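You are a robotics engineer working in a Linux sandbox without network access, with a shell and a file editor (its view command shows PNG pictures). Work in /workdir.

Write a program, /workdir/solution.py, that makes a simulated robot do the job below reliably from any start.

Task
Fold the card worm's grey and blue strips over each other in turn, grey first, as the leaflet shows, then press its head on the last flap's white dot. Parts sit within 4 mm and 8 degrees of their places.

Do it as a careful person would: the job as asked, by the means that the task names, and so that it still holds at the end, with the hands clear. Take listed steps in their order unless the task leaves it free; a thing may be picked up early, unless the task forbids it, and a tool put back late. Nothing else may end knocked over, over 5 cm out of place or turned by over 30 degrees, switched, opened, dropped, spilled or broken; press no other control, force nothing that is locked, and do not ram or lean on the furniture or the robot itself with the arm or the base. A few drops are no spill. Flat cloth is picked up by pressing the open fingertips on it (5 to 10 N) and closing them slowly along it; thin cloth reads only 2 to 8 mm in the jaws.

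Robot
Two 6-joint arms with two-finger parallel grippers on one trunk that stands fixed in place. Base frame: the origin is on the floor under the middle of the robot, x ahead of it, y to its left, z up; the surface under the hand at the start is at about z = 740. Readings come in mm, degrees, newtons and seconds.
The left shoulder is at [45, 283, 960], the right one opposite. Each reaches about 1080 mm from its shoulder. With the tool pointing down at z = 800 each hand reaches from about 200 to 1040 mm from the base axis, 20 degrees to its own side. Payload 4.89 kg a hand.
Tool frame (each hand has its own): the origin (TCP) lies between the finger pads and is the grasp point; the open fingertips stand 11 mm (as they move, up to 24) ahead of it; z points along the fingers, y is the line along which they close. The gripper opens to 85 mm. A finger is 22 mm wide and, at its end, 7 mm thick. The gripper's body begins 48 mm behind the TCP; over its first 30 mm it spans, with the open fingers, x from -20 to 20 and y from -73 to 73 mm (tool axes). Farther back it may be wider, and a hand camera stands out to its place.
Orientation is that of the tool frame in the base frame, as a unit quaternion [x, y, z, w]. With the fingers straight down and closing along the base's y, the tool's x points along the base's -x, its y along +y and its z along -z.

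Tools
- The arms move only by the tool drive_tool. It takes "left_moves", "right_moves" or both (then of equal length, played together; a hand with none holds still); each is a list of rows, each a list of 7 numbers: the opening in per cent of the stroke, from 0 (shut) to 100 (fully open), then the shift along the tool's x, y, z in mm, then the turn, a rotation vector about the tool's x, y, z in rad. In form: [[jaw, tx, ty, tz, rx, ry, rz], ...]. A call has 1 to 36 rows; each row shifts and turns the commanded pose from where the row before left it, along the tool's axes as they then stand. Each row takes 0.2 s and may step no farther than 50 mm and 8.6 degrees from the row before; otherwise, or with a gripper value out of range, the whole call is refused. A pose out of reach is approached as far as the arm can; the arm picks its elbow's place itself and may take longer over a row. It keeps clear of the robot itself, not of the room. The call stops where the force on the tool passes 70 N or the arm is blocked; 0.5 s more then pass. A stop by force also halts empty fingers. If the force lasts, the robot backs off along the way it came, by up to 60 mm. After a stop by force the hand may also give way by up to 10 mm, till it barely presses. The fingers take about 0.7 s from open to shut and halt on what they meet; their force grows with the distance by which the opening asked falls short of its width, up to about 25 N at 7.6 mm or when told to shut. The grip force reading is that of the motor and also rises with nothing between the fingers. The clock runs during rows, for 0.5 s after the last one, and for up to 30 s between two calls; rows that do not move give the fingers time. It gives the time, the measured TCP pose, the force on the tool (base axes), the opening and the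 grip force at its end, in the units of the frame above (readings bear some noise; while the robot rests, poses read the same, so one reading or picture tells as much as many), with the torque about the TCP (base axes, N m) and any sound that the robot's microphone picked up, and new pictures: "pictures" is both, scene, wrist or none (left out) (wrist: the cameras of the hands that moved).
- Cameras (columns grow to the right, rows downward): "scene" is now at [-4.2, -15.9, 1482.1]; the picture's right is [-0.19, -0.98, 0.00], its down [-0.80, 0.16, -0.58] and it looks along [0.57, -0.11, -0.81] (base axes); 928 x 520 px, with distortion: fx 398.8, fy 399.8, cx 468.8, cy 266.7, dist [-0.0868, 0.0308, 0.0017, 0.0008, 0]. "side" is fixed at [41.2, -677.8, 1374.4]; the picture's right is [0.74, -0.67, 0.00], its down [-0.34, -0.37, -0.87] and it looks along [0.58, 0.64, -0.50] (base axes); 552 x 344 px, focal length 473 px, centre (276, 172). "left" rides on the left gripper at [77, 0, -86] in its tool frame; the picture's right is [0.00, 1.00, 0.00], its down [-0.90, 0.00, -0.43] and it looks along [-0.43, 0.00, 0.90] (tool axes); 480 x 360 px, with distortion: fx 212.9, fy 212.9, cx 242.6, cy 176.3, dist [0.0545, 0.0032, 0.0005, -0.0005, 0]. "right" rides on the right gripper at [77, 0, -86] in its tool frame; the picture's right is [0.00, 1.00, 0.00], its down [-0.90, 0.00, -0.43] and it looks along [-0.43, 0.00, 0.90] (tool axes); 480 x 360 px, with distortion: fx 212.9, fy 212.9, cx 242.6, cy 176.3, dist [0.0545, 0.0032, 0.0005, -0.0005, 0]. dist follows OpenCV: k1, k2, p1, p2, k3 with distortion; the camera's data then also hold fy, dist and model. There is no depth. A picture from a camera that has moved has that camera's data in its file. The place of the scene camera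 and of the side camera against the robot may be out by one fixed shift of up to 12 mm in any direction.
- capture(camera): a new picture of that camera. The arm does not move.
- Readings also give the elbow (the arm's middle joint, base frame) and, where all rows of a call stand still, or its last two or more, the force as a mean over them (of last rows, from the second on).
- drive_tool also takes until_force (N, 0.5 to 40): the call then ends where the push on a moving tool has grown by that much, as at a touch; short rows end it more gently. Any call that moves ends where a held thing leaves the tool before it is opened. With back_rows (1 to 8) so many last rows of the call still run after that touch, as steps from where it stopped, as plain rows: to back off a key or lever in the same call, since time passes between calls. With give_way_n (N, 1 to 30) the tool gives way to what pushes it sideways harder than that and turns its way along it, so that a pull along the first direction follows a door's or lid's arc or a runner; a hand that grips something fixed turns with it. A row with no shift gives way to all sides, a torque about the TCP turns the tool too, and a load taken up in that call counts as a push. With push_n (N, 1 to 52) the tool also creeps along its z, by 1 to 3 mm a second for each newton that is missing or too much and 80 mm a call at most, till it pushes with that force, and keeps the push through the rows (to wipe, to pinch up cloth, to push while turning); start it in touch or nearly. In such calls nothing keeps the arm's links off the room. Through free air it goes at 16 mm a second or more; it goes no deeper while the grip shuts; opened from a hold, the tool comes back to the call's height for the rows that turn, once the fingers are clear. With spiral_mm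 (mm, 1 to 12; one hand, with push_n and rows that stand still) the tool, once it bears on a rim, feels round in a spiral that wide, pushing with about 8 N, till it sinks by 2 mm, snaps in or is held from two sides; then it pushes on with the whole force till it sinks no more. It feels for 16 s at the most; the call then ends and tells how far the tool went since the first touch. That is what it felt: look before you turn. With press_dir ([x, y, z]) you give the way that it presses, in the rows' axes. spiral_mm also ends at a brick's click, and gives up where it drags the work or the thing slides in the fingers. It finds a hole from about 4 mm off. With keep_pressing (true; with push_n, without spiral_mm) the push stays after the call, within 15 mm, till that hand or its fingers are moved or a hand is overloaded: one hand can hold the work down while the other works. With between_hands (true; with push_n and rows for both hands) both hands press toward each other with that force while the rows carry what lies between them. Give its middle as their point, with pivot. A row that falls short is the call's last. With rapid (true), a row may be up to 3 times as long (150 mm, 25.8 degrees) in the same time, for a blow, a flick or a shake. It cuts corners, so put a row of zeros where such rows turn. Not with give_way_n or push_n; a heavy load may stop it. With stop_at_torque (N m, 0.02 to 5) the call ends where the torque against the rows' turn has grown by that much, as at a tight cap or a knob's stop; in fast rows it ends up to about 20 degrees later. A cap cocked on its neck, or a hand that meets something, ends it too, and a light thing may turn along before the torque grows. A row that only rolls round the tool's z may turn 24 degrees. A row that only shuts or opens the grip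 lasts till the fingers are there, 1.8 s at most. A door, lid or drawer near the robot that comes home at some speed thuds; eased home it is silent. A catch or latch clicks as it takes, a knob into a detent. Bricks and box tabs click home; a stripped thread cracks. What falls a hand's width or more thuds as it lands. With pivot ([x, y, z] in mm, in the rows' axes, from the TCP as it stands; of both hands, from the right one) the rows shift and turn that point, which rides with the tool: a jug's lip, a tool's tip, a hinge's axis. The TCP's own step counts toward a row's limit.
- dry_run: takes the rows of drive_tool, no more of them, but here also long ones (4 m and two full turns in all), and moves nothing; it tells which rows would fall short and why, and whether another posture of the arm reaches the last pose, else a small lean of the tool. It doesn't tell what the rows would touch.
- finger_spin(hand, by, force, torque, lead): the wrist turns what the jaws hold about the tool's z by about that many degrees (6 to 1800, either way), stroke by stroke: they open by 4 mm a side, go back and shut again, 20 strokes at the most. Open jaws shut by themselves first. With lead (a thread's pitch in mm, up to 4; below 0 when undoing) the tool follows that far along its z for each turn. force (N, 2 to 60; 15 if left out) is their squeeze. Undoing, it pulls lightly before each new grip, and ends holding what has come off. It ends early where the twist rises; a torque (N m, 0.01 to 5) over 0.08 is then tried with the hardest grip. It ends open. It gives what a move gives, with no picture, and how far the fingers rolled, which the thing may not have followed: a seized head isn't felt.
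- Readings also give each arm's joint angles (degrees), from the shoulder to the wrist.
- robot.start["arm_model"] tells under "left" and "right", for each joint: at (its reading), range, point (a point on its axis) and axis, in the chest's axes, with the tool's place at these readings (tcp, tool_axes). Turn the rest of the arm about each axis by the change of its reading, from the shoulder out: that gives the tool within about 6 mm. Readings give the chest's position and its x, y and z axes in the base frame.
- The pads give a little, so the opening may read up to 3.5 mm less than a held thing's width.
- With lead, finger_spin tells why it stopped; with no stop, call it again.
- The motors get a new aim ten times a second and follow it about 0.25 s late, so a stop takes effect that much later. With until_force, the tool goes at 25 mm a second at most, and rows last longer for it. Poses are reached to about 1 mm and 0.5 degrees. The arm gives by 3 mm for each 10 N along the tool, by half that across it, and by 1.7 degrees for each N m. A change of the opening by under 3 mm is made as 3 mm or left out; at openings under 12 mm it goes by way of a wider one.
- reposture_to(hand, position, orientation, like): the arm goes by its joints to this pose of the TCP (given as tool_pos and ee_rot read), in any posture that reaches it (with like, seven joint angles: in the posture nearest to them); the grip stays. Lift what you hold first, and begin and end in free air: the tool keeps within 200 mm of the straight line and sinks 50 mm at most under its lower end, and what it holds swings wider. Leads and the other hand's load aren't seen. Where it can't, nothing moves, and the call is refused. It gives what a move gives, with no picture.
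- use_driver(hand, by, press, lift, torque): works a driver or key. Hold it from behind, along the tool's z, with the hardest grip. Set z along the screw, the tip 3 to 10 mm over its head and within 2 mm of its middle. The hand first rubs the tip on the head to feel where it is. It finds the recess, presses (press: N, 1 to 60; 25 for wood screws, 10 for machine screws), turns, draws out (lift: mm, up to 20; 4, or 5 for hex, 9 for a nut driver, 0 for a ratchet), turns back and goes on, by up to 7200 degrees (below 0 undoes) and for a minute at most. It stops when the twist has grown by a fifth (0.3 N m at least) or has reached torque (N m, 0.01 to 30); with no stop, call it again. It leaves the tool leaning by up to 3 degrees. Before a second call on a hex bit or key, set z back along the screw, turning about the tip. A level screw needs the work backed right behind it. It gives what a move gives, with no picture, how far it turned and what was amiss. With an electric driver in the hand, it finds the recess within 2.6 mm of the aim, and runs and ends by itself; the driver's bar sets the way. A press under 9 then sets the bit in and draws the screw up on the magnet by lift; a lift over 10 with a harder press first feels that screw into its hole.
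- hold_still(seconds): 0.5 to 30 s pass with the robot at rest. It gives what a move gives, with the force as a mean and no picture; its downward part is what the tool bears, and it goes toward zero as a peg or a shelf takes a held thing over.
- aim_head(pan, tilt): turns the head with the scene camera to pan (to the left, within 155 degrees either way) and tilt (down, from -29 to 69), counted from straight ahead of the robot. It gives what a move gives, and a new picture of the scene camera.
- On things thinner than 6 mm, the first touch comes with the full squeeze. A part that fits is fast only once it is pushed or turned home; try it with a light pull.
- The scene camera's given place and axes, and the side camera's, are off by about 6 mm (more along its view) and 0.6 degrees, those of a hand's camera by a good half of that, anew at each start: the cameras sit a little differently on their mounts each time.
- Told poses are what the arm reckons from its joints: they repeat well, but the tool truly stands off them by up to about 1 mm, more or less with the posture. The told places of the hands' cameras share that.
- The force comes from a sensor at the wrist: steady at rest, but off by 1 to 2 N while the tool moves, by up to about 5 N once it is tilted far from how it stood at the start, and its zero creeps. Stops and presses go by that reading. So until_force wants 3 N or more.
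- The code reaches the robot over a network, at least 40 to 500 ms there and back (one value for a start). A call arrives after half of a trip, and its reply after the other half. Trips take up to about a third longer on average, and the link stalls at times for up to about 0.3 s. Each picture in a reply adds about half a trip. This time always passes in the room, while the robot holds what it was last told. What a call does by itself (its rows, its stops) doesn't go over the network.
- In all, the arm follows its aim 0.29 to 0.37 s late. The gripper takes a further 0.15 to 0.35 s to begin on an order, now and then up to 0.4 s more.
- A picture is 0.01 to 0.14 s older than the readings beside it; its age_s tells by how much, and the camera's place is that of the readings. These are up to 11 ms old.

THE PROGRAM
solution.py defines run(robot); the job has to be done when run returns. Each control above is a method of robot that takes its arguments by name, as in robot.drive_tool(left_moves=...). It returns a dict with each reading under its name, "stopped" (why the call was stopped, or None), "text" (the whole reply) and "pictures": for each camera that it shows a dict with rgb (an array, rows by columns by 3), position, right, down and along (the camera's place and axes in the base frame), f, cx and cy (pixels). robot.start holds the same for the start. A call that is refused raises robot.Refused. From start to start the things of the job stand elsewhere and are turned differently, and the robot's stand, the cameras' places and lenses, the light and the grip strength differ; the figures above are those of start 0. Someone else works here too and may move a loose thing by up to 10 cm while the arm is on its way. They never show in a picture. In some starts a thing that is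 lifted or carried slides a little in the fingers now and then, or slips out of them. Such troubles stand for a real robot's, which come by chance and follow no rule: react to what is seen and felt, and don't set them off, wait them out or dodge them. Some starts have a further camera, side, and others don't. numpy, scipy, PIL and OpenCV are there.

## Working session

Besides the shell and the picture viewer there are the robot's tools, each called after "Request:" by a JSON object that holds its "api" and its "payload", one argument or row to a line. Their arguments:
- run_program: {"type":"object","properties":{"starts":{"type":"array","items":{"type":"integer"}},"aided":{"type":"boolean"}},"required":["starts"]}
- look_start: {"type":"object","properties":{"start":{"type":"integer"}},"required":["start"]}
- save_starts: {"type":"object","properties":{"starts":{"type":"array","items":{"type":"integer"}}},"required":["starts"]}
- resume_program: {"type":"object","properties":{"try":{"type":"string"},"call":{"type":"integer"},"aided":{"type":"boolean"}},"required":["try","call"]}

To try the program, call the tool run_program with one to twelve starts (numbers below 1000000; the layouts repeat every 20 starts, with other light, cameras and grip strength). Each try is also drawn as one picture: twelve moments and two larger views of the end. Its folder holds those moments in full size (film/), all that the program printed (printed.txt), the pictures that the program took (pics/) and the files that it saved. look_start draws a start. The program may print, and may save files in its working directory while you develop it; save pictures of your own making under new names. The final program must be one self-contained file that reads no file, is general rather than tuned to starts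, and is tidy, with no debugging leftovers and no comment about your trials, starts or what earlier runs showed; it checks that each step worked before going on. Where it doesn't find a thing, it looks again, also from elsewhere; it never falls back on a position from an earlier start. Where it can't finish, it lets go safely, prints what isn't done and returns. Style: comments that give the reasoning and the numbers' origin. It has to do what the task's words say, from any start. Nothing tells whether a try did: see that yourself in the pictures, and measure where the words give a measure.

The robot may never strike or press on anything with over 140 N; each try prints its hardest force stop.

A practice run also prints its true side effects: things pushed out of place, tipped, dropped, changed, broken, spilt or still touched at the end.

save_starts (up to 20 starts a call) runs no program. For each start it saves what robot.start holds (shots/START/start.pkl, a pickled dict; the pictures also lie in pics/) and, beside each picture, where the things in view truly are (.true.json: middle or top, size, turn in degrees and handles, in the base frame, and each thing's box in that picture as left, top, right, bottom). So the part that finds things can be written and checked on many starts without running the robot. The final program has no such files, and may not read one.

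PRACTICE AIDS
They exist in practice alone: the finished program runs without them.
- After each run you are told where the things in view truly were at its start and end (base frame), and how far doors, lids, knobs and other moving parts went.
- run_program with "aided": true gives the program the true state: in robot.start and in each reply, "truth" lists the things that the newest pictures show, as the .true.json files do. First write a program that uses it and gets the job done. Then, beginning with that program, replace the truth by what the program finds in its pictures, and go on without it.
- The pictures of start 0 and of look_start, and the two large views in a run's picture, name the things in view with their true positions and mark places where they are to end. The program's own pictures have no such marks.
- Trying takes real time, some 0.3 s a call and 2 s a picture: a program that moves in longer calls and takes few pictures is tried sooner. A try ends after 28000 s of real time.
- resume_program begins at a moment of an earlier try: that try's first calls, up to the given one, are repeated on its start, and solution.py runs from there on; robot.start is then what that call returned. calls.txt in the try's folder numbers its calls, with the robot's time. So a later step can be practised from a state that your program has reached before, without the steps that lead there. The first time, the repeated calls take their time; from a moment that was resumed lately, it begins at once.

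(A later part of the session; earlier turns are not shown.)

View /tmp/all.png

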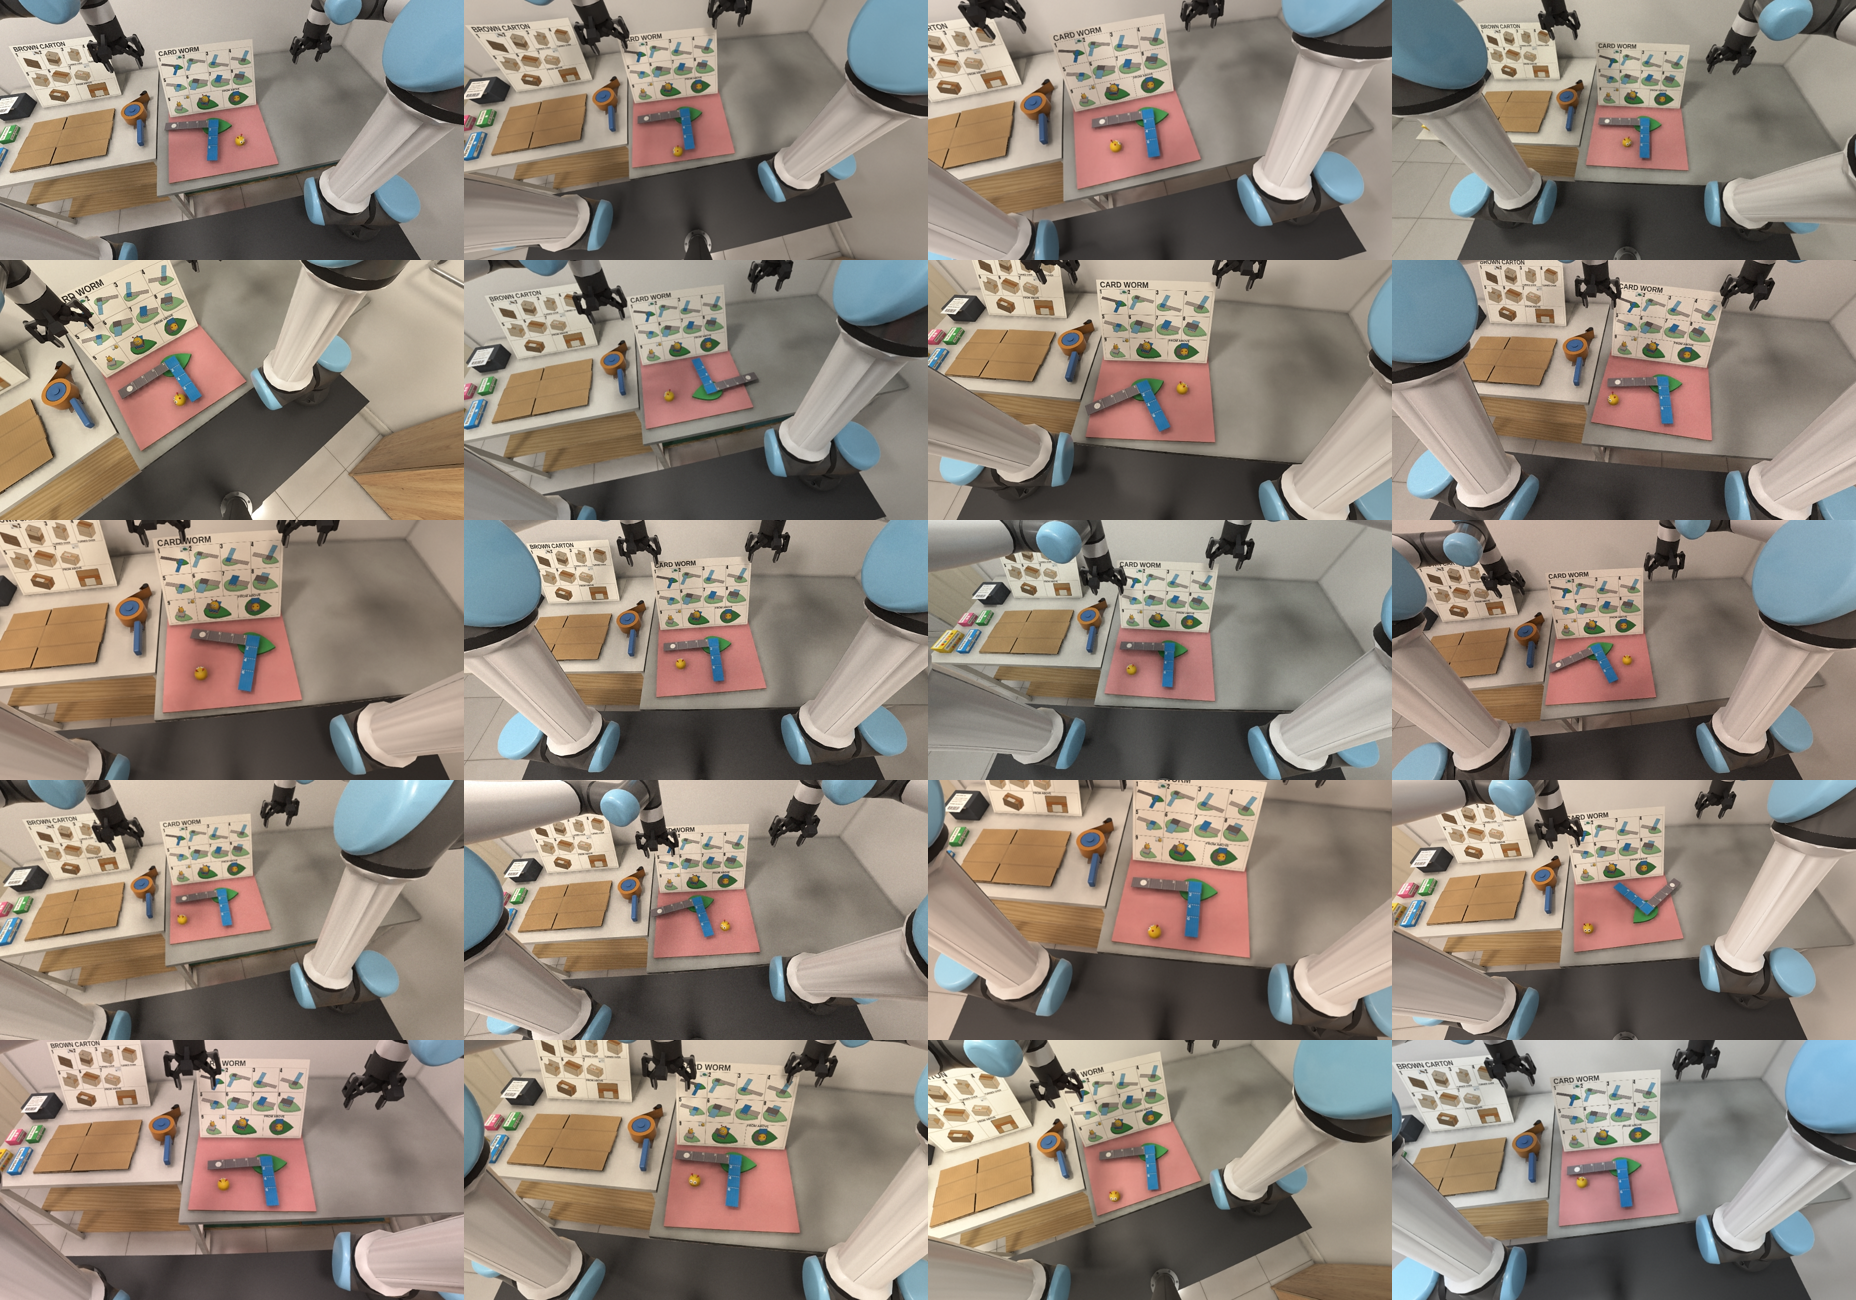

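View /tmp/c.png

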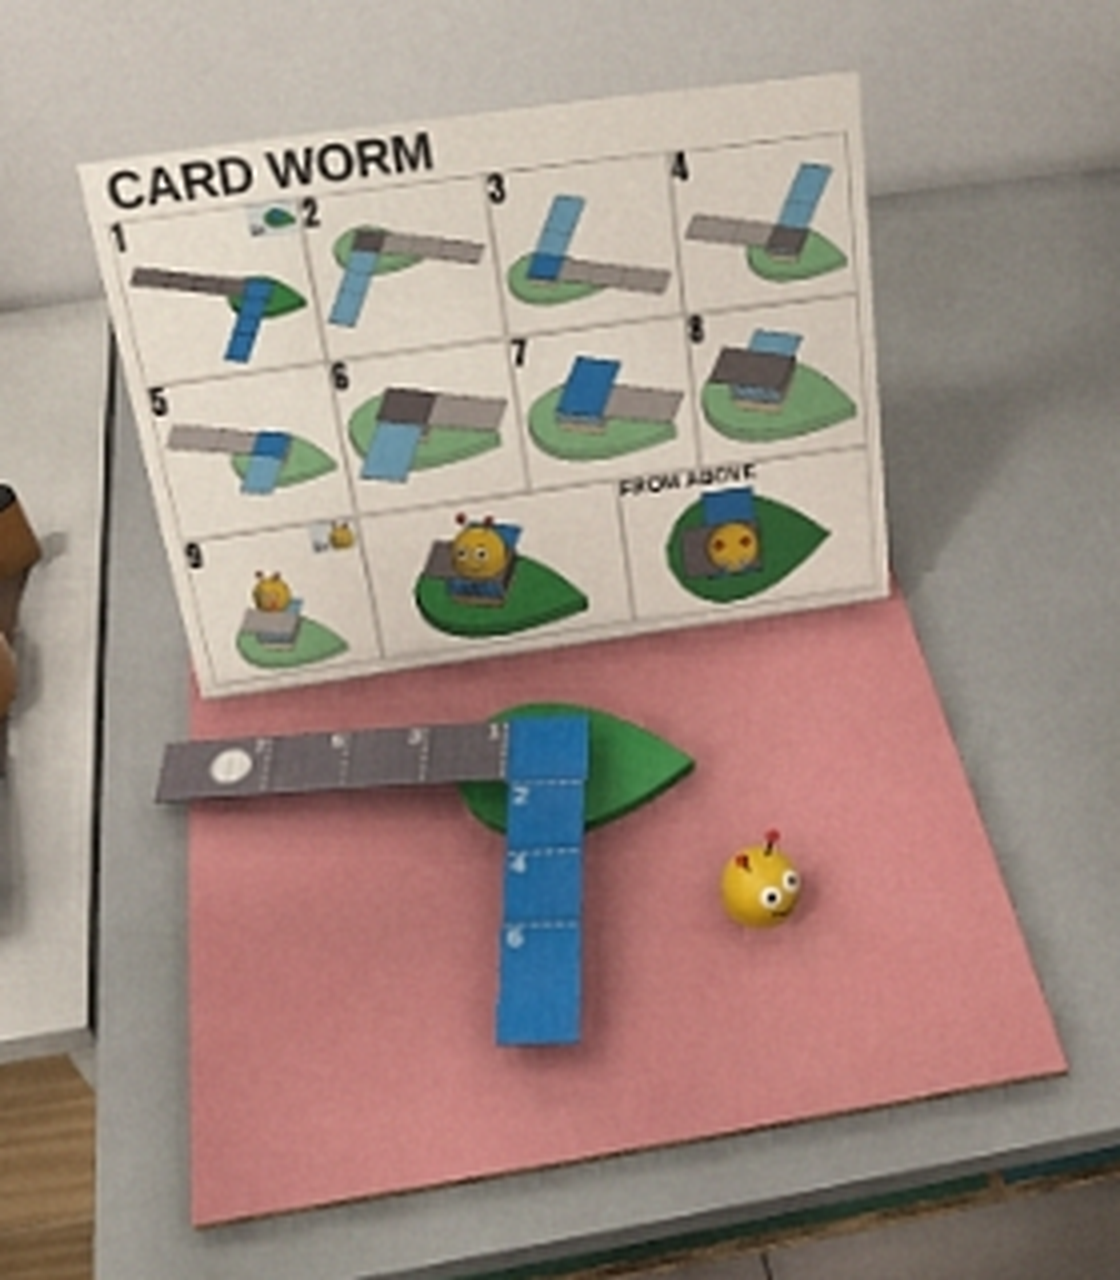

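```bash
cd /workdir; python3 -c "
import json,pickle,numpy as np
for s in range(20):
    t={x['name']:x for x in json.load(open(f'shots/{s}/pics/000_scene.true.json'))['things']}
    d=pickle.load(open(f'shots/{s}/start.pkl','rb'))
    w=t['card worm'];h=t['worm head'];l=t['concertina leaflet'];b=t['concertina project board']
    print(s,'side' in d['pictures'],'worm',w['centre'],w['yaw'],'head',h['centre'][:2],h['yaw'],'leaf',l['centre'][:2],l['yaw'],'board',b['centre'][:2], d['left_tool_pos'],d['right_tool_pos'], round(d['pictures']['scene']['f']), round(d['pictures']['left']['f']))
"
cat > lib.py <<'EOF'
import numpy as np, cv2, math
from scipy.spatial.transform import Rotation as Rot

def unit(v):
    v=np.asarray(v,float); return v/np.linalg.norm(v)
def frame(z,y):
    z=unit(z); y=np.asarray(y,float); y=unit(y-z*(y@z)); return np.column_stack([np.cross(y,z),y,z])
def rot(axis,deg):
    return Rot.from_rotvec(unit(axis)*math.radians(deg)).as_matrix()
def pose(r,h):
    return np.array(r[h+'_tool_pos'],float), Rot.from_quat(r[h+'_ee_rot']).as_matrix()
def interp(a,b,mm=40,deg=8):
    rv=Rot.from_matrix(a[1].T@b[1]).as_rotvec()
    n=max(1,math.ceil(np.linalg.norm(b[0]-a[0])/mm),math.ceil(math.degrees(np.linalg.norm(rv))/deg))
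    return [(a[0]+(b[0]-a[0])*k/n, a[1]@Rot.from_rotvec(rv*k/n).as_matrix()) for k in range(1,n+1)]
def rows(a,path,jaw):
    out=[]
    for b in path:
        out.append([float(jaw)]+[float(x) for x in a[1].T@(b[0]-a[0])]+[float(x) for x in Rot.from_matrix(a[1].T@b[1]).as_rotvec()]); a=b
    return out
class Bot:
    def __init__(s,robot):
        s.robot=robot; s.r=robot.start; s.jaw={h:min(100,s.r[h+'_grip_width']/0.85) for h in('left','right')}
    def pose(s,h): return pose(s.r,h)
    def follow(s,h,path,jaw=None,pictures=None,**kw):
        if jaw is not None: s.jaw[h]=jaw
        rr=rows(s.pose(h),path,s.jaw[h])
        for i in range(0,len(rr),36):
            k=dict(kw)
            if pictures and i+36>=len(rr): k['pictures']=pictures
            s.r=s.robot.drive_tool(**{h+'_moves':rr[i:i+36]},**k)
            if s.r['stopped']: print('STOP',s.r['stopped']); break
        return s.r
    def move(s,h,p,R=None,mm=40,deg=8,**kw):
        a=s.pose(h); R=a[1] if R is None else R
        r=s.follow(h,interp(a,(np.array(p,float),R),mm,deg),**kw)
        b=s.pose(h)
        print(h,'t',r['t'],'err',np.round(b[0]-p,1),round(math.degrees(np.linalg.norm(Rot.from_matrix(b[1].T@R).as_rotvec())),1),'F',r[h+'_ft_force'],'w',r[h+'_grip_width'],'q',r[h+'_joint angles'])
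        return r
CAM_P=np.array([77,0,-86.]); CAM_R=np.column_stack([[0,1,0],[-0.902,0,-0.4318],[-0.4318,0,0.902]])
def look_pose(target,direction,dist,right):
    a=unit(direction); r=np.array(right,float); r=unit(r-a*(r@a)); C=np.column_stack([r,np.cross(a,r),a])
    R=Rot.from_matrix(C@CAM_R.T).as_matrix(); c=np.array(target,float)-a*dist
    return c-R@CAM_P,R
EOF
cat > mk.sh <<'EOF'
#!/bin/bash
cat lib.py "$1" > solution.py
EOF
chmod +x mk.sh
cat > e1.py <<'EOF'
def run(robot):
    b=Bot(robot)
    print(robot.start.get('truth'))
    D=frame([0,0,-1],[0,1,0])
    b.move('left',[450,330,1050],D)
    b.move('right',[450,-300,1000],D)
    r=b.move('right',[520,0,900],D,pictures='wrist')
    print(r['text']); print(r.keys())
    b.move('right',[520,0,830],D,pictures='wrist')
    b.move('right',[520,100,830],D,pictures='wrist')
    b.move('right',[450,-120,860],D,pictures='wrist')
    # leaflet
    for y,z in((-100,800),(30,800),(-150,900),(80,900),(-30,900)):
        p,R=look_pose([680+(z-800)*0.6,y,z],[0.9,0,-0.6],190,[0,1,0])
        b.move('right',p,R,pictures='wrist')
EOF
./mk.sh e1.py
```

```text
0 True worm [552.0, -39.0, 762.0] -100.0 head [450.0, -123.0] -58.0 leaf [744.0, -40.0] -91.0 board [585.0, -38.0] [585.7, 227.0, 1098.3] [590.6, -410.6, 1025.8] 399 213
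1 True worm [439.0, -54.0, 762.0] -92.0 head [262.0, 20.0] 169.0 leaf [645.0, -17.0] -92.0 board [486.0, -11.0] [531.9, 176.9, 1083.0] [577.5, -233.8, 1091.5] 353 213
2 True worm [491.0, -73.0, 762.0] -94.0 head [389.0, 83.0] 31.0 leaf [691.0, 22.0] -89.0 board [532.0, 19.0] [656.1, 312.8, 1097.1] [664.7, -299.8, 999.2] 436 213
3 True worm [467.0, -75.0, 762.0] -91.0 head [362.0, 19.0] -57.0 leaf [671.0, -34.0] -91.0 board [513.0, -31.0] [654.6, 281.9, 1083.0] [510.0, -321.2, 1051.6] 362 213
4 True worm [445.0, -124.0, 762.0] -93.0 head [305.0, -53.0] 173.0 leaf [651.0, -89.0] -93.0 board [492.0, -81.0] [553.8, 87.5, 990.6] [529.7, -370.8, 1016.0] 425 213
5 True worm [452.0, -153.0, 762.0] 98.0 head [463.0, 8.0] 151.0 leaf [765.0, -102.0] -90.0 board [606.0, -102.0] [585.3, 150.9, 1080.1] [619.2, -402.5, 1090.5] 407 213
6 True worm [416.0, 91.0, 762.0] -59.0 head [422.0, -39.0] 39.0 leaf [641.0, 83.0] -87.0 board [482.0, 74.0] [544.2, 349.8, 1098.7] [631.9, -165.6, 1055.8] 438 213
7 True worm [506.0, -111.0, 762.0] -85.0 head [410.0, 91.0] -152.0 leaf [721.0, -87.0] -94.0 board [562.0, -75.0] [625.4, 152.6, 1020.6] [638.1, -308.6, 1046.4] 425 213
8 True worm [415.0, -116.0, 762.0] -106.0 head [321.0, 81.0] 95.0 leaf [627.0, -15.0] -90.0 board [469.0, -14.0] [545.4, 128.2, 1095.7] [512.2, -227.5, 1088.1] 472 213
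9 True worm [469.0, -77.0, 762.0] -86.0 head [371.0, 79.0] 98.0 leaf [669.0, -19.0] -86.0 board [511.0, -29.0] [642.7, 205.2, 1054.2] [651.6, -242.6, 1055.6] 381 213
10 True worm [441.0, -23.0, 762.0] -92.0 head [334.0, 148.0] 129.0 leaf [646.0, 14.0] -92.0 board [487.0, 20.0] [516.9, 218.8, 1013.5] [593.9, -191.2, 1069.1] 368 213
11 True worm [525.0, 40.0, 762.0] -69.0 head [452.0, -76.0] 80.0 leaf [703.0, 32.0] -92.0 board [545.0, 38.0] [674.9, 374.2, 989.5] [637.7, -234.0, 1040.2] 387 213
12 True worm [586.0, -106.0, 762.0] -91.0 head [477.0, 104.0] 72.0 leaf [791.0, -65.0] -91.0 board [632.0, -62.0] [607.8, 229.8, 1070.2] [672.5, -342.8, 1053.8] 381 213
13 True worm [494.0, -55.0, 762.0] -78.0 head [360.0, -152.0] -138.0 leaf [662.0, -70.0] -91.0 board [503.0, -67.0] [552.4, 94.8, 1008.5] [500.0, -349.9, 1076.1] 366 213
14 True worm [434.0, -79.0, 762.0] -92.0 head [263.0, 57.0] 147.0 leaf [639.0, -41.0] -92.0 board [480.0, -36.0] [580.3, 222.0, 1038.2] [620.1, -322.1, 1068.3] 474 213
15 True worm [388.0, -112.0, 762.0] 132.0 head [329.0, 123.0] -95.0 leaf [673.0, -15.0] -87.0 board [515.0, -24.0] [534.3, 169.6, 1016.7] [694.5, -405.5, 997.5] 385 213
16 True worm [505.0, -145.0, 762.0] -89.0 head [417.0, 31.0] 97.0 leaf [740.0, -86.0] -93.0 board [581.0, -78.0] [552.6, 92.2, 1079.1] [487.2, -374.7, 1049.1] 458 213
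17 True worm [482.0, -97.0, 762.0] -93.0 head [391.0, 57.0] -106.0 leaf [652.0, -63.0] -88.0 board [494.0, -69.0] [543.6, 138.6, 1035.3] [661.1, -275.9, 994.1] 467 213
18 True worm [404.0, -134.0, 762.0] -105.0 head [264.0, 77.0] -113.0 leaf [634.0, -64.0] -91.0 board [475.0, -61.0] [548.3, 116.2, 1014.6] [534.8, -375.0, 1093.2] 377 213
19 True worm [441.0, -76.0, 762.0] -91.0 head [387.0, 101.0] 69.0 leaf [646.0, -34.0] -91.0 board [487.0, -32.0] [642.4, 267.9, 1041.7] [597.4, -328.4, 1045.8] 415 213
```

Request:
{"api": "run_program", "payload": {
  "starts": [0],
  "aided": true
}}

```text
start 0: the program ran to its end; ended at 21 s after 11 calls; force stops 0; side effects: none; picture: runs/002_start0/film.png
truly, at the start (base frame, mm): card worm middle [552.0, -39.0, 762.0], turned -100.0 degrees; worm head middle [450.0, -123.0, 772.0], turned -58.0 degrees; card worm last grey flap middle [587.0, 162.0, 766.0], turned to -0.0 degrees (shut -180.0, open 0.0); card worm third grey flap middle [578.0, 108.0, 769.0], turned to -0.0 degrees (shut 180.0, open 0.0); blue tape gun middle [664.0, 327.0, 769.0], turned 5.0 degrees; card worm second grey flap middle [570.0, 64.0, 771.0], turned to -0.7 degrees (shut -180.0, open 0.0); card worm first grey flap middle [562.0, 20.0, 773.0], turned to -2.2 degrees (shut 180.0, open 0.0); concertina leaflet middle [744.0, -40.0, 882.0], turned -91.0 degrees; card worm first blue flap middle [510.0, -17.0, 773.0], turned to -0.6 degrees (shut 180.0, open 0.0); card worm second blue flap middle [466.0, -9.0, 773.0], turned to -0.0 degrees (shut -180.0, open 0.0); card worm third blue flap middle [409.0, 1.0, 772.0], turned to -0.0 degrees (shut 180.0, open 0.0); concertina project board middle [585.0, -38.0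, 744.0], turned -91.0 degrees
truly, at the end (base frame, mm): card worm middle [552.0, -39.0, 762.0], turned -100.0 degrees; worm head middle [450.0, -123.0, 772.0], turned -58.0 degrees; concertina leaflet middle [744.0, -40.0, 882.0], turned -91.0 degrees; card worm first grey flap middle [562.0, 20.0, 773.0], turned to -2.2 degrees (shut 180.0, open 0.0); concertina project board middle [585.0, -38.0, 744.0], turned -91.0 degrees; card worm second grey flap middle [570.0, 64.0, 771.0], turned to -0.7 degrees (shut -180.0, open 0.0); card worm first blue flap middle [510.0, -17.0, 773.0], turned to -0.6 degrees (shut 180.0, open 0.0); card worm third grey flap middle [578.0, 108.0, 769.0], turned to -0.0 degrees (shut 180.0, open 0.0); card worm last grey flap middle [587.0, 162.0, 766.0], turned to -0.0 degrees (shut -180.0, open 0.0); card worm second blue flap middle [466.0, -9.0, 773.0], turned to -0.0 degrees (shut -180.0, open 0.0); card worm third blue flap middle [409.0, 1.0, 772.0], turned to -0.0 degrees (shut 180.0, open 0.0); blue tape gun middle [664.0, 327.0, 769.0], turned 5.0 degrees; brown carton right bottom flap middle [550.0, 535.0, 745.0], turned to -0.0 degrees (shut 90.0, open 0.0); brown carton back bottom flap middle [546.0, 570.0, 752.0], turned to 0.0 degrees (shut 90.0, open 0.0); brown carton right wall middle [640.0, 535.0, 745.0], turned to 2.0 degrees (shut 90.0, open 0.0); brown carton back wall middle [640.0, 570.0, 752.0], turned to 178.0 degrees (shut 90.0, open 0.0)
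truly, parts that move: card worm last grey flap turns from -180 (shut) to 0 (open) degrees: -0 at the start, -0 to -0 on the way, -0 at the end; card worm third grey flap turns from 180 (shut) to 0 (open) degrees: -0 at the start, -0 to -0 on the way, -0 at the end; card worm second grey flap turns from -180 (shut) to 0 (open) degrees: -0.7 at the start, -0.7 to -0.7 on the way, -0.7 at the end; card worm first grey flap turns from 180 (shut) to 0 (open) degrees: -2.2 at the start, -2.2 to -2.2 on the way, -2.2 at the end; card worm first blue flap turns from 180 (shut) to 0 (open) degrees: -0.6 at the start, -0.6 to -0.6 on the way, -0.6 at the end; card worm second blue flap turns from -180 (shut) to 0 (open) degrees: -0 at the start, -0 to -0 on the way, -0 at the end; card worm third blue flap turns from 180 (shut) to 0 (open) degrees: -0 at the start, -0 to -0 on the way, -0 at the end; brown carton right bottom flap turns from 90 (shut) to 0 (open) degrees: -0 at the start, -0 to -0 on the way, -0 at the end
aw': -91.0, 'tilt': 0, 'foot_top_z': [740.0, 749.0]}]
left t 1.8 err [-0.1  0.4  0.2] 0.3 F [0.4, -0.1, 0.0] w 85.2 q [-6.7, -14.7, 0.0, 116.4, 101.9, 89.8, -6.7]
right t 3.7 err [-0.3  0.   0. ] 0.2 F [0.0, 0.0, -0.3] w 85.2 q [-2.0, -11.3, 0.0, 121.4, 110.3, 90.1, -2.1]
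right t 6.3 err [-0.3  0.6  0.1] 0.1 F [-0.2, -0.1, 0.2] w 85.2 q [30.1, 24.2, 0.0, 97.3, 121.4, 90.1, 30.0]
t: 6.3
left_tool_pos: [450.3, 330.3, 1050.0]
left_ee_rot: [0.0, 1.0, 0.0, 0.001]
left_ft_force: [-0.2, 0.4, 0.0]
left_ft_torque: [-0.04, -0.02, -0.01]
left_grip_width: 85.2
left_finger_force: 0.1
left_joint angles: [-6.6, -14.6, 0.0, 116.3, 101.8, 90.0, -6.6]
left_elbow: [-45.0, 401.0, 1371.0]
right_tool_pos: [519.7, 0.6, 900.1]
right_ee_rot: [0.0, 1.0, -0.001, 0.0]
right_ft_force: [-0.2, -0.1, 0.2]
right_ft_torque: [0.02, -0.05, 0.0]
right_grip_width: 85.2
right_finger_force: 0.0
right_joint angles: [30.1, 24.2, 0.0, 97.3, 121.4, 90.1, 30.0]
right_elbow: [207.9, -326.0, 1348.1]
right joints allow a turn about the tool's z of: [140.0, -200.0]
chest position: [0.0, 0.1, 960.1]
chest axes: [[1.0, 0.0001, 0.0], [-0.0001, 1.0, -0.0001], [0.0, 0.0001, 1.0]]
head pan, tilt: [-11.1, 54.2]
dict_keys(['stopped', 'text', 't', 'left_tool_pos', 'left_ee_rot', 'left_ft_force', 'left_ft_torque', 'left_grip_width', 'left_finger_force', 'left_joint angles', 'left_elbow', 'right_tool_pos', 'right_ee_rot', 'right_ft_force', 'right_ft_torque', 'right_grip_width', 'right_finger_force', 'right_joint angles', 'right_elbow', "right joints allow a turn about the tool's z of", 'chest position', 'chest axes', 'head pan, tilt', 'truth', 'pictures'])
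right t 7.7 err [ 0.2 -0.5  0.1] 0.0 F [0.2, 0.3, 0.4] w 85.2 q [29.9, 29.9, 0.0, 101.0, 130.8, 90.0, 29.9]
right t 9.2 err [-0.7  0.2 -0.1] 0.2 F [0.1, 0.1, -0.2] w 85.2 q [37.5, 37.7, 0.0, 87.2, 124.7, 90.1, 37.4]
right t 11.4 err [ 0.6 -1.1 -1.4] 0.6 F [0.2, 0.1, -0.1] w 85.2 q [21.3, 12.5, 0.0, 121.9, 134.5, 89.4, 21.2]
right t 13.4 err [-0.2  0.6  0.8] 0.3 F [0.4, -0.4, 0.7] w 85.2 q [21.5, 28.0, 0.0, 112.7, 169.3, 100.9, 18.6]
right t 15.1 err [ 0.5  0.3 -0.4] 0.4 F [0.8, -0.6, 1.6] w 85.2 q [33.0, 35.9, 0.0, 98.0, 160.6, 106.4, 29.3]
right t 17.3 err [-0.   0.2 -0.1] 0.2 F [0.5, 0.1, 1.1] w 85.2 q [14.5, 21.2, 0.0, 104.1, 155.1, 97.4, 12.4]
right t 19.4 err [ 0.4 -0.2  0.3] 0.4 F [0.7, -0.5, 0.7] w 85.2 q [33.7, 37.0, 0.0, 77.7, 140.7, 106.7, 29.8]
right t 21.0 err [-0.1  0.  -0.9] 0.5 F [0.3, 0.1, 1.2] w 85.2 q [25.3, 28.5, 0.0, 92.8, 149.7, 102.3, 22.2]
```

```bash
cd /workdir; ls runs/002_start0 runs/002_start0/pics; cat runs/002_start0/calls.txt | cut -c1-200; head -c 2500 runs/002_start0/printed.txt
cat > sheet.py <<'EOF'
import sys,glob
from PIL import Image,ImageDraw
def sheet(files,out,cols=3,scale=1.0):
    ims=[Image.open(f).convert('RGB') for f in files]
    w=int(max(i.width for i in ims)*scale);h=int(max(i.height for i in ims)*scale)
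    W=Image.new('RGB',(w*min(cols,len(ims)),h*((len(ims)+cols-1)//cols)))
    for k,(f,i) in enumerate(zip(files,ims)):
        i=i.resize((int(i.width*scale),int(i.height*scale)),Image.LANCZOS); ImageDraw.Draw(i).text((4,4),f.split('/')[-1],fill=(255,255,0)); W.paste(i,(w*(k%cols),h*(k//cols)))
    W.save(out)
if __name__=='__main__':
    sheet(sys.argv[4:],sys.argv[1],int(sys.argv[2]),float(sys.argv[3]))
EOF
python3 sheet.py /tmp/s.png 3 1.3 $(ls runs/002_start0/pics/*right.png | grep -v 000)
```

```text
runs/002_start0:
calls.txt
film
film.png
pics
printed.txt
solution.py

runs/002_start0/pics:
000_left.json
000_left.png
000_right.json
000_right.png
000_scene.json
000_scene.png
000_side.json
000_side.png
003_right.json
003_right.png
005_right.json
005_right.png
006_right.json
006_right.png
007_right.json
007_right.png
009_right.json
009_right.png
010_right.json
010_right.png
011_right.json
011_right.png
013_right.json
013_right.png
014_right.json
014_right.png
1 1.8 s drive_tool
2 3.7 s drive_tool
3 6.3 s drive_tool
4 7.7 s drive_tool
5 9.2 s drive_tool
6 11.4 s drive_tool
7 13.4 s drive_tool
8 15.1 s drive_tool
9 17.3 s drive_tool
10 19.4 s drive_tool
11 21.0 s drive_tool
[{'name': 'card worm', 'centre': [552.0, -39.0, 762.0], 'size': [137.0, 92.0, 26.0], 'yaw': -100.0, 'tilt': 0, 'foot_top_z': [749.0, 774.0]}, {'name': 'worm head', 'centre': [450.0, -123.0, 772.0], 'size': [42.0, 42.0, 46.0], 'yaw': -58.0, 'tilt': 0, 'foot_top_z': [749.0, 795.0]}, {'name': 'card worm last grey flap', 'centre': [587.0, 162.0, 766.0], 'handles': [[584.0, 187.0, 764.0]], 'moves': 'turns', 'axis': [0.99, -0.17, 0.0], 'pivot': [581.0, 130.0, 765.0], 'now': -0.0, 'shut_open': [-180.0, 0.0]}, {'name': 'card worm third grey flap', 'centre': [578.0, 108.0, 769.0], 'moves': 'turns', 'axis':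 [0.99, -0.17, 0.0], 'pivot': [574.0, 86.0, 772.0], 'now': -0.0, 'shut_open': [180.0, 0.0]}, {'name': 'blue tape gun', 'centre': [664.0, 327.0, 769.0], 'size': [307.0, 125.0, 58.0], 'yaw': 5.0, 'tilt': 0, 'foot_top_z': [740.0, 798.0], 'handles': [[572.0, 302.0, 769.0]]}, {'name': 'card worm second grey flap', 'centre': [570.0, 64.0, 771.0], 'moves': 'turns', 'axis': [0.99, -0.17, 0.0], 'pivot': [566.0, 42.0, 770.0], 'now': -0.7, 'shut_open': [-180.0, 0.0]}, {'name': 'card worm first grey flap', 'centre': [562.0, 20.0, 773.0], 'moves': 'turns', 'axis': [0.99, -0.17, 0.0], 'pivot': [558.0, -2.0, 775.0], 'now': -2.2, 'shut_open': [180.0, 0.0]}, {'name': 'concertina leaflet', 'centre': [744.0, -40.0, 882.0], 'size': [420.0, 193.0, 265.0], 'yaw': -91.0, 'tilt': 0, 'foot_top_z': [749.0, 1014.0]}, {'name': 'card worm first blue flap', 'centre': [510.0, -17.0, 773.0], 'moves': 'turns', 'axis': [0.17, 0.99, 0.0], 'pivot': [532.0, -21.0, 776.0], 'now': -0.6, 'shut_open': [180.0, 0.0]}, {'name': 'card worm second blue flap', 'centre': [466.0, -9.0, 773.0], 'moves': 'turns', 'axis': [0.17, 0.99, 0.0], 'pivot': [488.0, -13.0, 771.0], 'now': -0.0, 'shut_open': [-180.0, 0.0]}, {'name': 'card worm third blue flap', 'centre': [409.0, 1.0, 772.0], 'handles': [[384.0, 12.0, 772.0]], 'moves': 'turns', 'axis': [0.17, 0.99, 0.0], 'pivot': [444.0, -5.0, 775.0], 'now': -0.0, 'shut_open': [180.0, 0.0]}, {'name': 'concertina project board', 'centre': [585.0, -38.0, 744.0], 'size': [440.0, 530.0, 9.0], 'yaw': -91.0, 'tilt': 0, 'foot_top_z': [740.0, 749.0]}]
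left t 1.8 err [-0.1  0.4  0.2] 0.3 F [0.4, -0.1, 0.0] w 85.2 q [-6.7, -14.7, 0.0, 116.4, 101.9, 89.8, -6.7]
right t 3.7 err [-0.3  0.   0. ] 0.2 F [0.0, 0.0, -0.3] w 85.2 q [-2.0, -11.3, 0.0, 121.4, 110.3, 90.1, -2.1]
right t 6.3 err [-0.3  0.6  0.1] 0.1 F [-0.2, -0.1, 0.2] w 85.2 q [30.1, 24.2, 0.0, 97.3, 121.4, 90.1, 30.0]
t: 6.3
left
```

View /tmp/s.png

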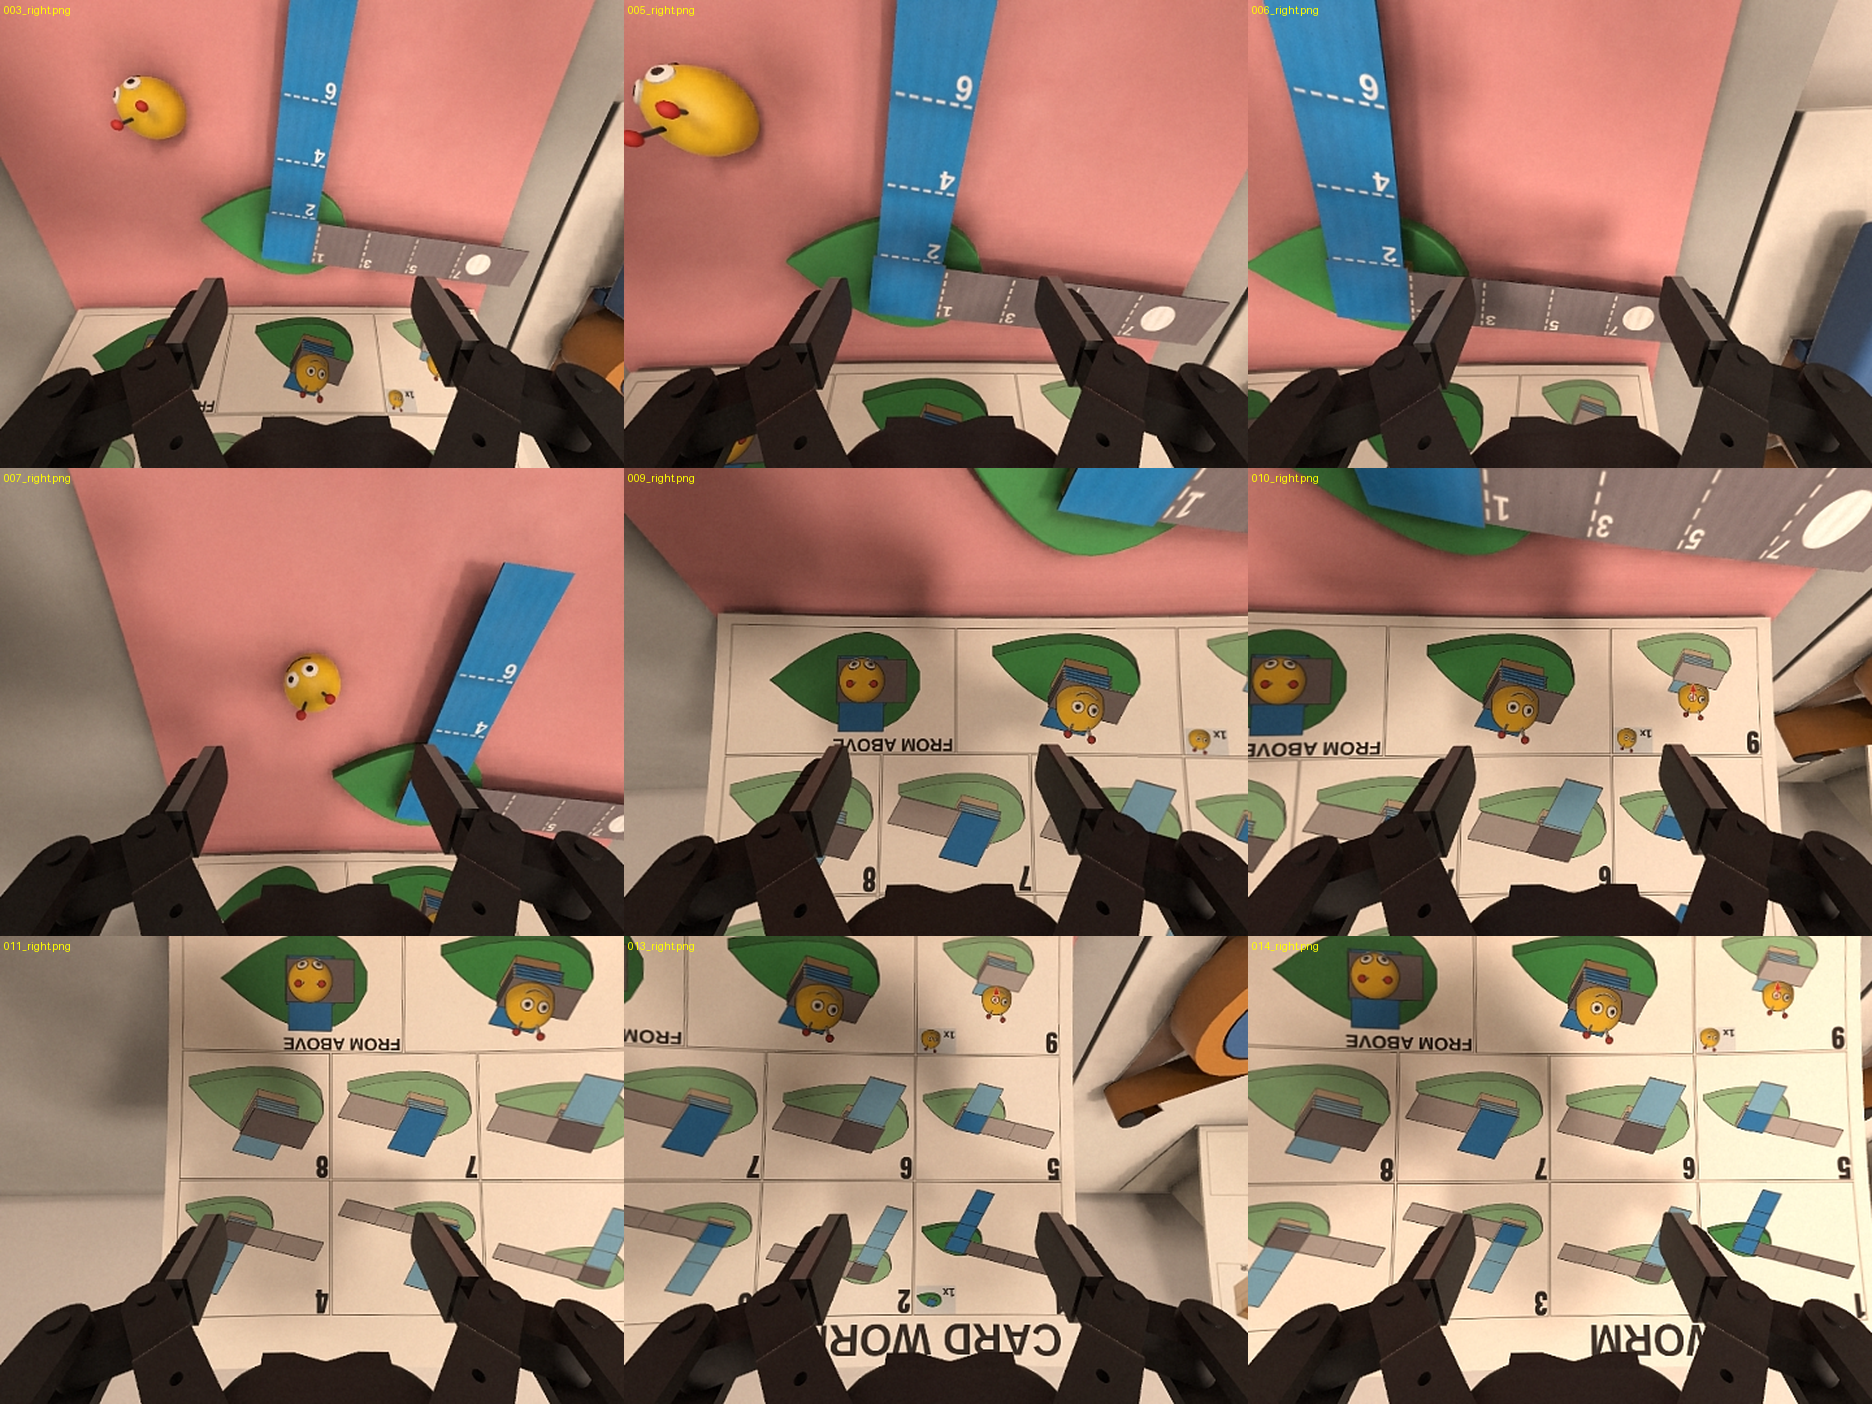

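```bash
cd /workdir; python3 -c "
from PIL import Image
a=Image.open('runs/002_start0/pics/009_right.png').crop((100,110,420,230)).rotate(180).resize((1600,600),Image.LANCZOS)
b=Image.open('runs/002_start0/pics/010_right.png').crop((100,110,420,230)).rotate(180).resize((1600,600),Image.LANCZOS)
W=Image.new('RGB',(1600,1200));W.paste(a,(0,0));W.paste(b,(0,600));W.save('/tmp/c.png')"
```

```text
(no output)
```

View /tmp/c.png

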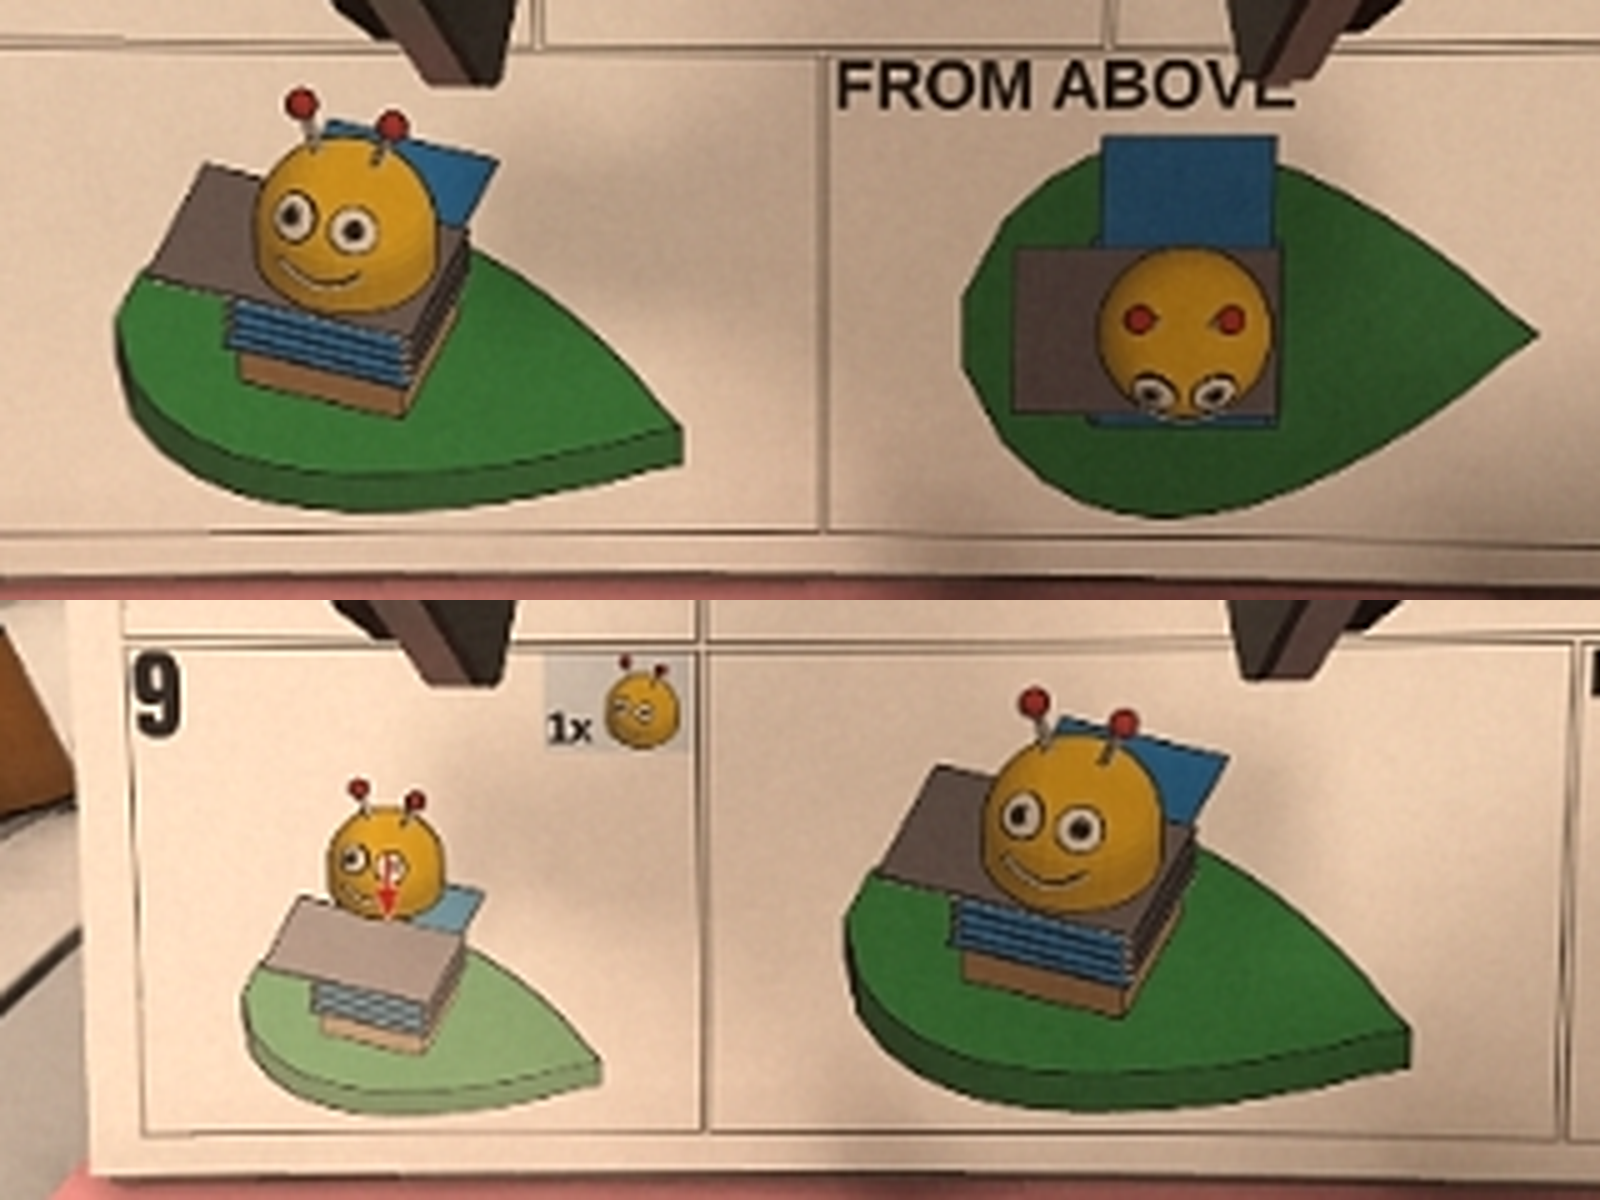

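View /workdir/runs/002_start0/film.png

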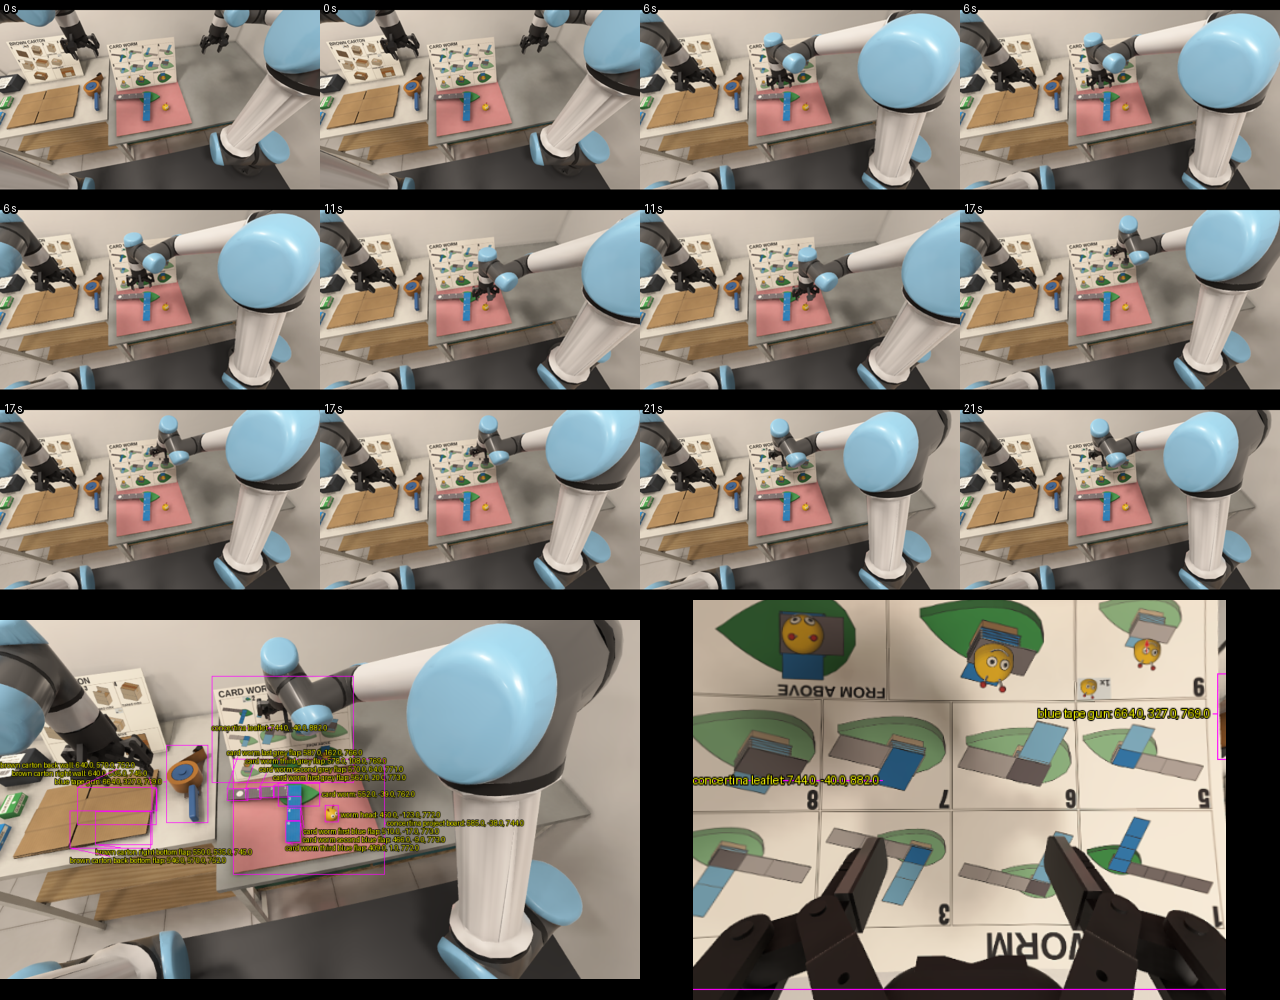

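```bash
cd /workdir; cat >> lib.py <<'EOF'
UP=np.array([0,0,1.])
def truth(r): return {t['name']:t for t in r.get('truth',[])}
def worm_frame(r):
    w=truth(r)['card worm']; a=math.radians(w['yaw']+180); u=np.array([math.cos(a),math.sin(a),0]); v=np.cross(UP,u)
    O=np.array(w['centre'])+14.7*u; O[2]=w['foot_top_z'][0]
    return O,u,v
FL=['first grey','first blue','second grey','second blue','third grey','third blue','last grey']
def state(r):
    t=truth(r); w=t.get('card worm',{})
    return 'worm %s %s %s | '%(w.get('centre'),w.get('yaw'),w.get('tilt'))+' '.join('%s'%t.get('card worm %s flap'%n,{}).get('now') for n in FL)
EOF
cat > e1.py <<'EOF'
def run(robot):
    b=Bot(robot)
    O,u,v=worm_frame(robot.start)
    D=frame([0,0,-1],[0,1,0])
    b.move('left',[450,330,1050],D)
    b.move('right',[450,-300,1000],D)
    # low view from the right, camera under the tool
    d=unit(u*0.85-v*0.4-UP*0.33)
    p,R=look_pose(O+UP*20,d,190,np.cross(UP,d))
    print(p,R)
    b.move('right',p+UP*80,R,pictures='wrist')
    b.move('right',p+UP*15,R,pictures='wrist')
    # left closed hand in view
    R2=frame([0,0,-1],v)
    b.move('left',O+v*60+u*120+UP*200,frame([0,0,-1],[0,1,0]),jaw=0)
    b.move('left',O+v*70+u*70+UP*50,frame([0,0,-1],[0,1,0]),jaw=0,pictures='both')
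    robot.capture(camera='right')
    b.move('left',O+v*70+u*70+UP*50,frame([0,0,-1],[-1,0,0]),jaw=0,pictures='both')
    robot.capture(camera='right')
    # push the leaf
    b.move('left',O+v*55+u*62+UP*28)
    r=b.move('left',O+v*22+u*35+UP*28,mm=2,until_force=6,pictures='both')
    print(r['text'],state(r))
    robot.capture(camera='right')
EOF
./mk.sh e1.py
```

```text
(no output)
```

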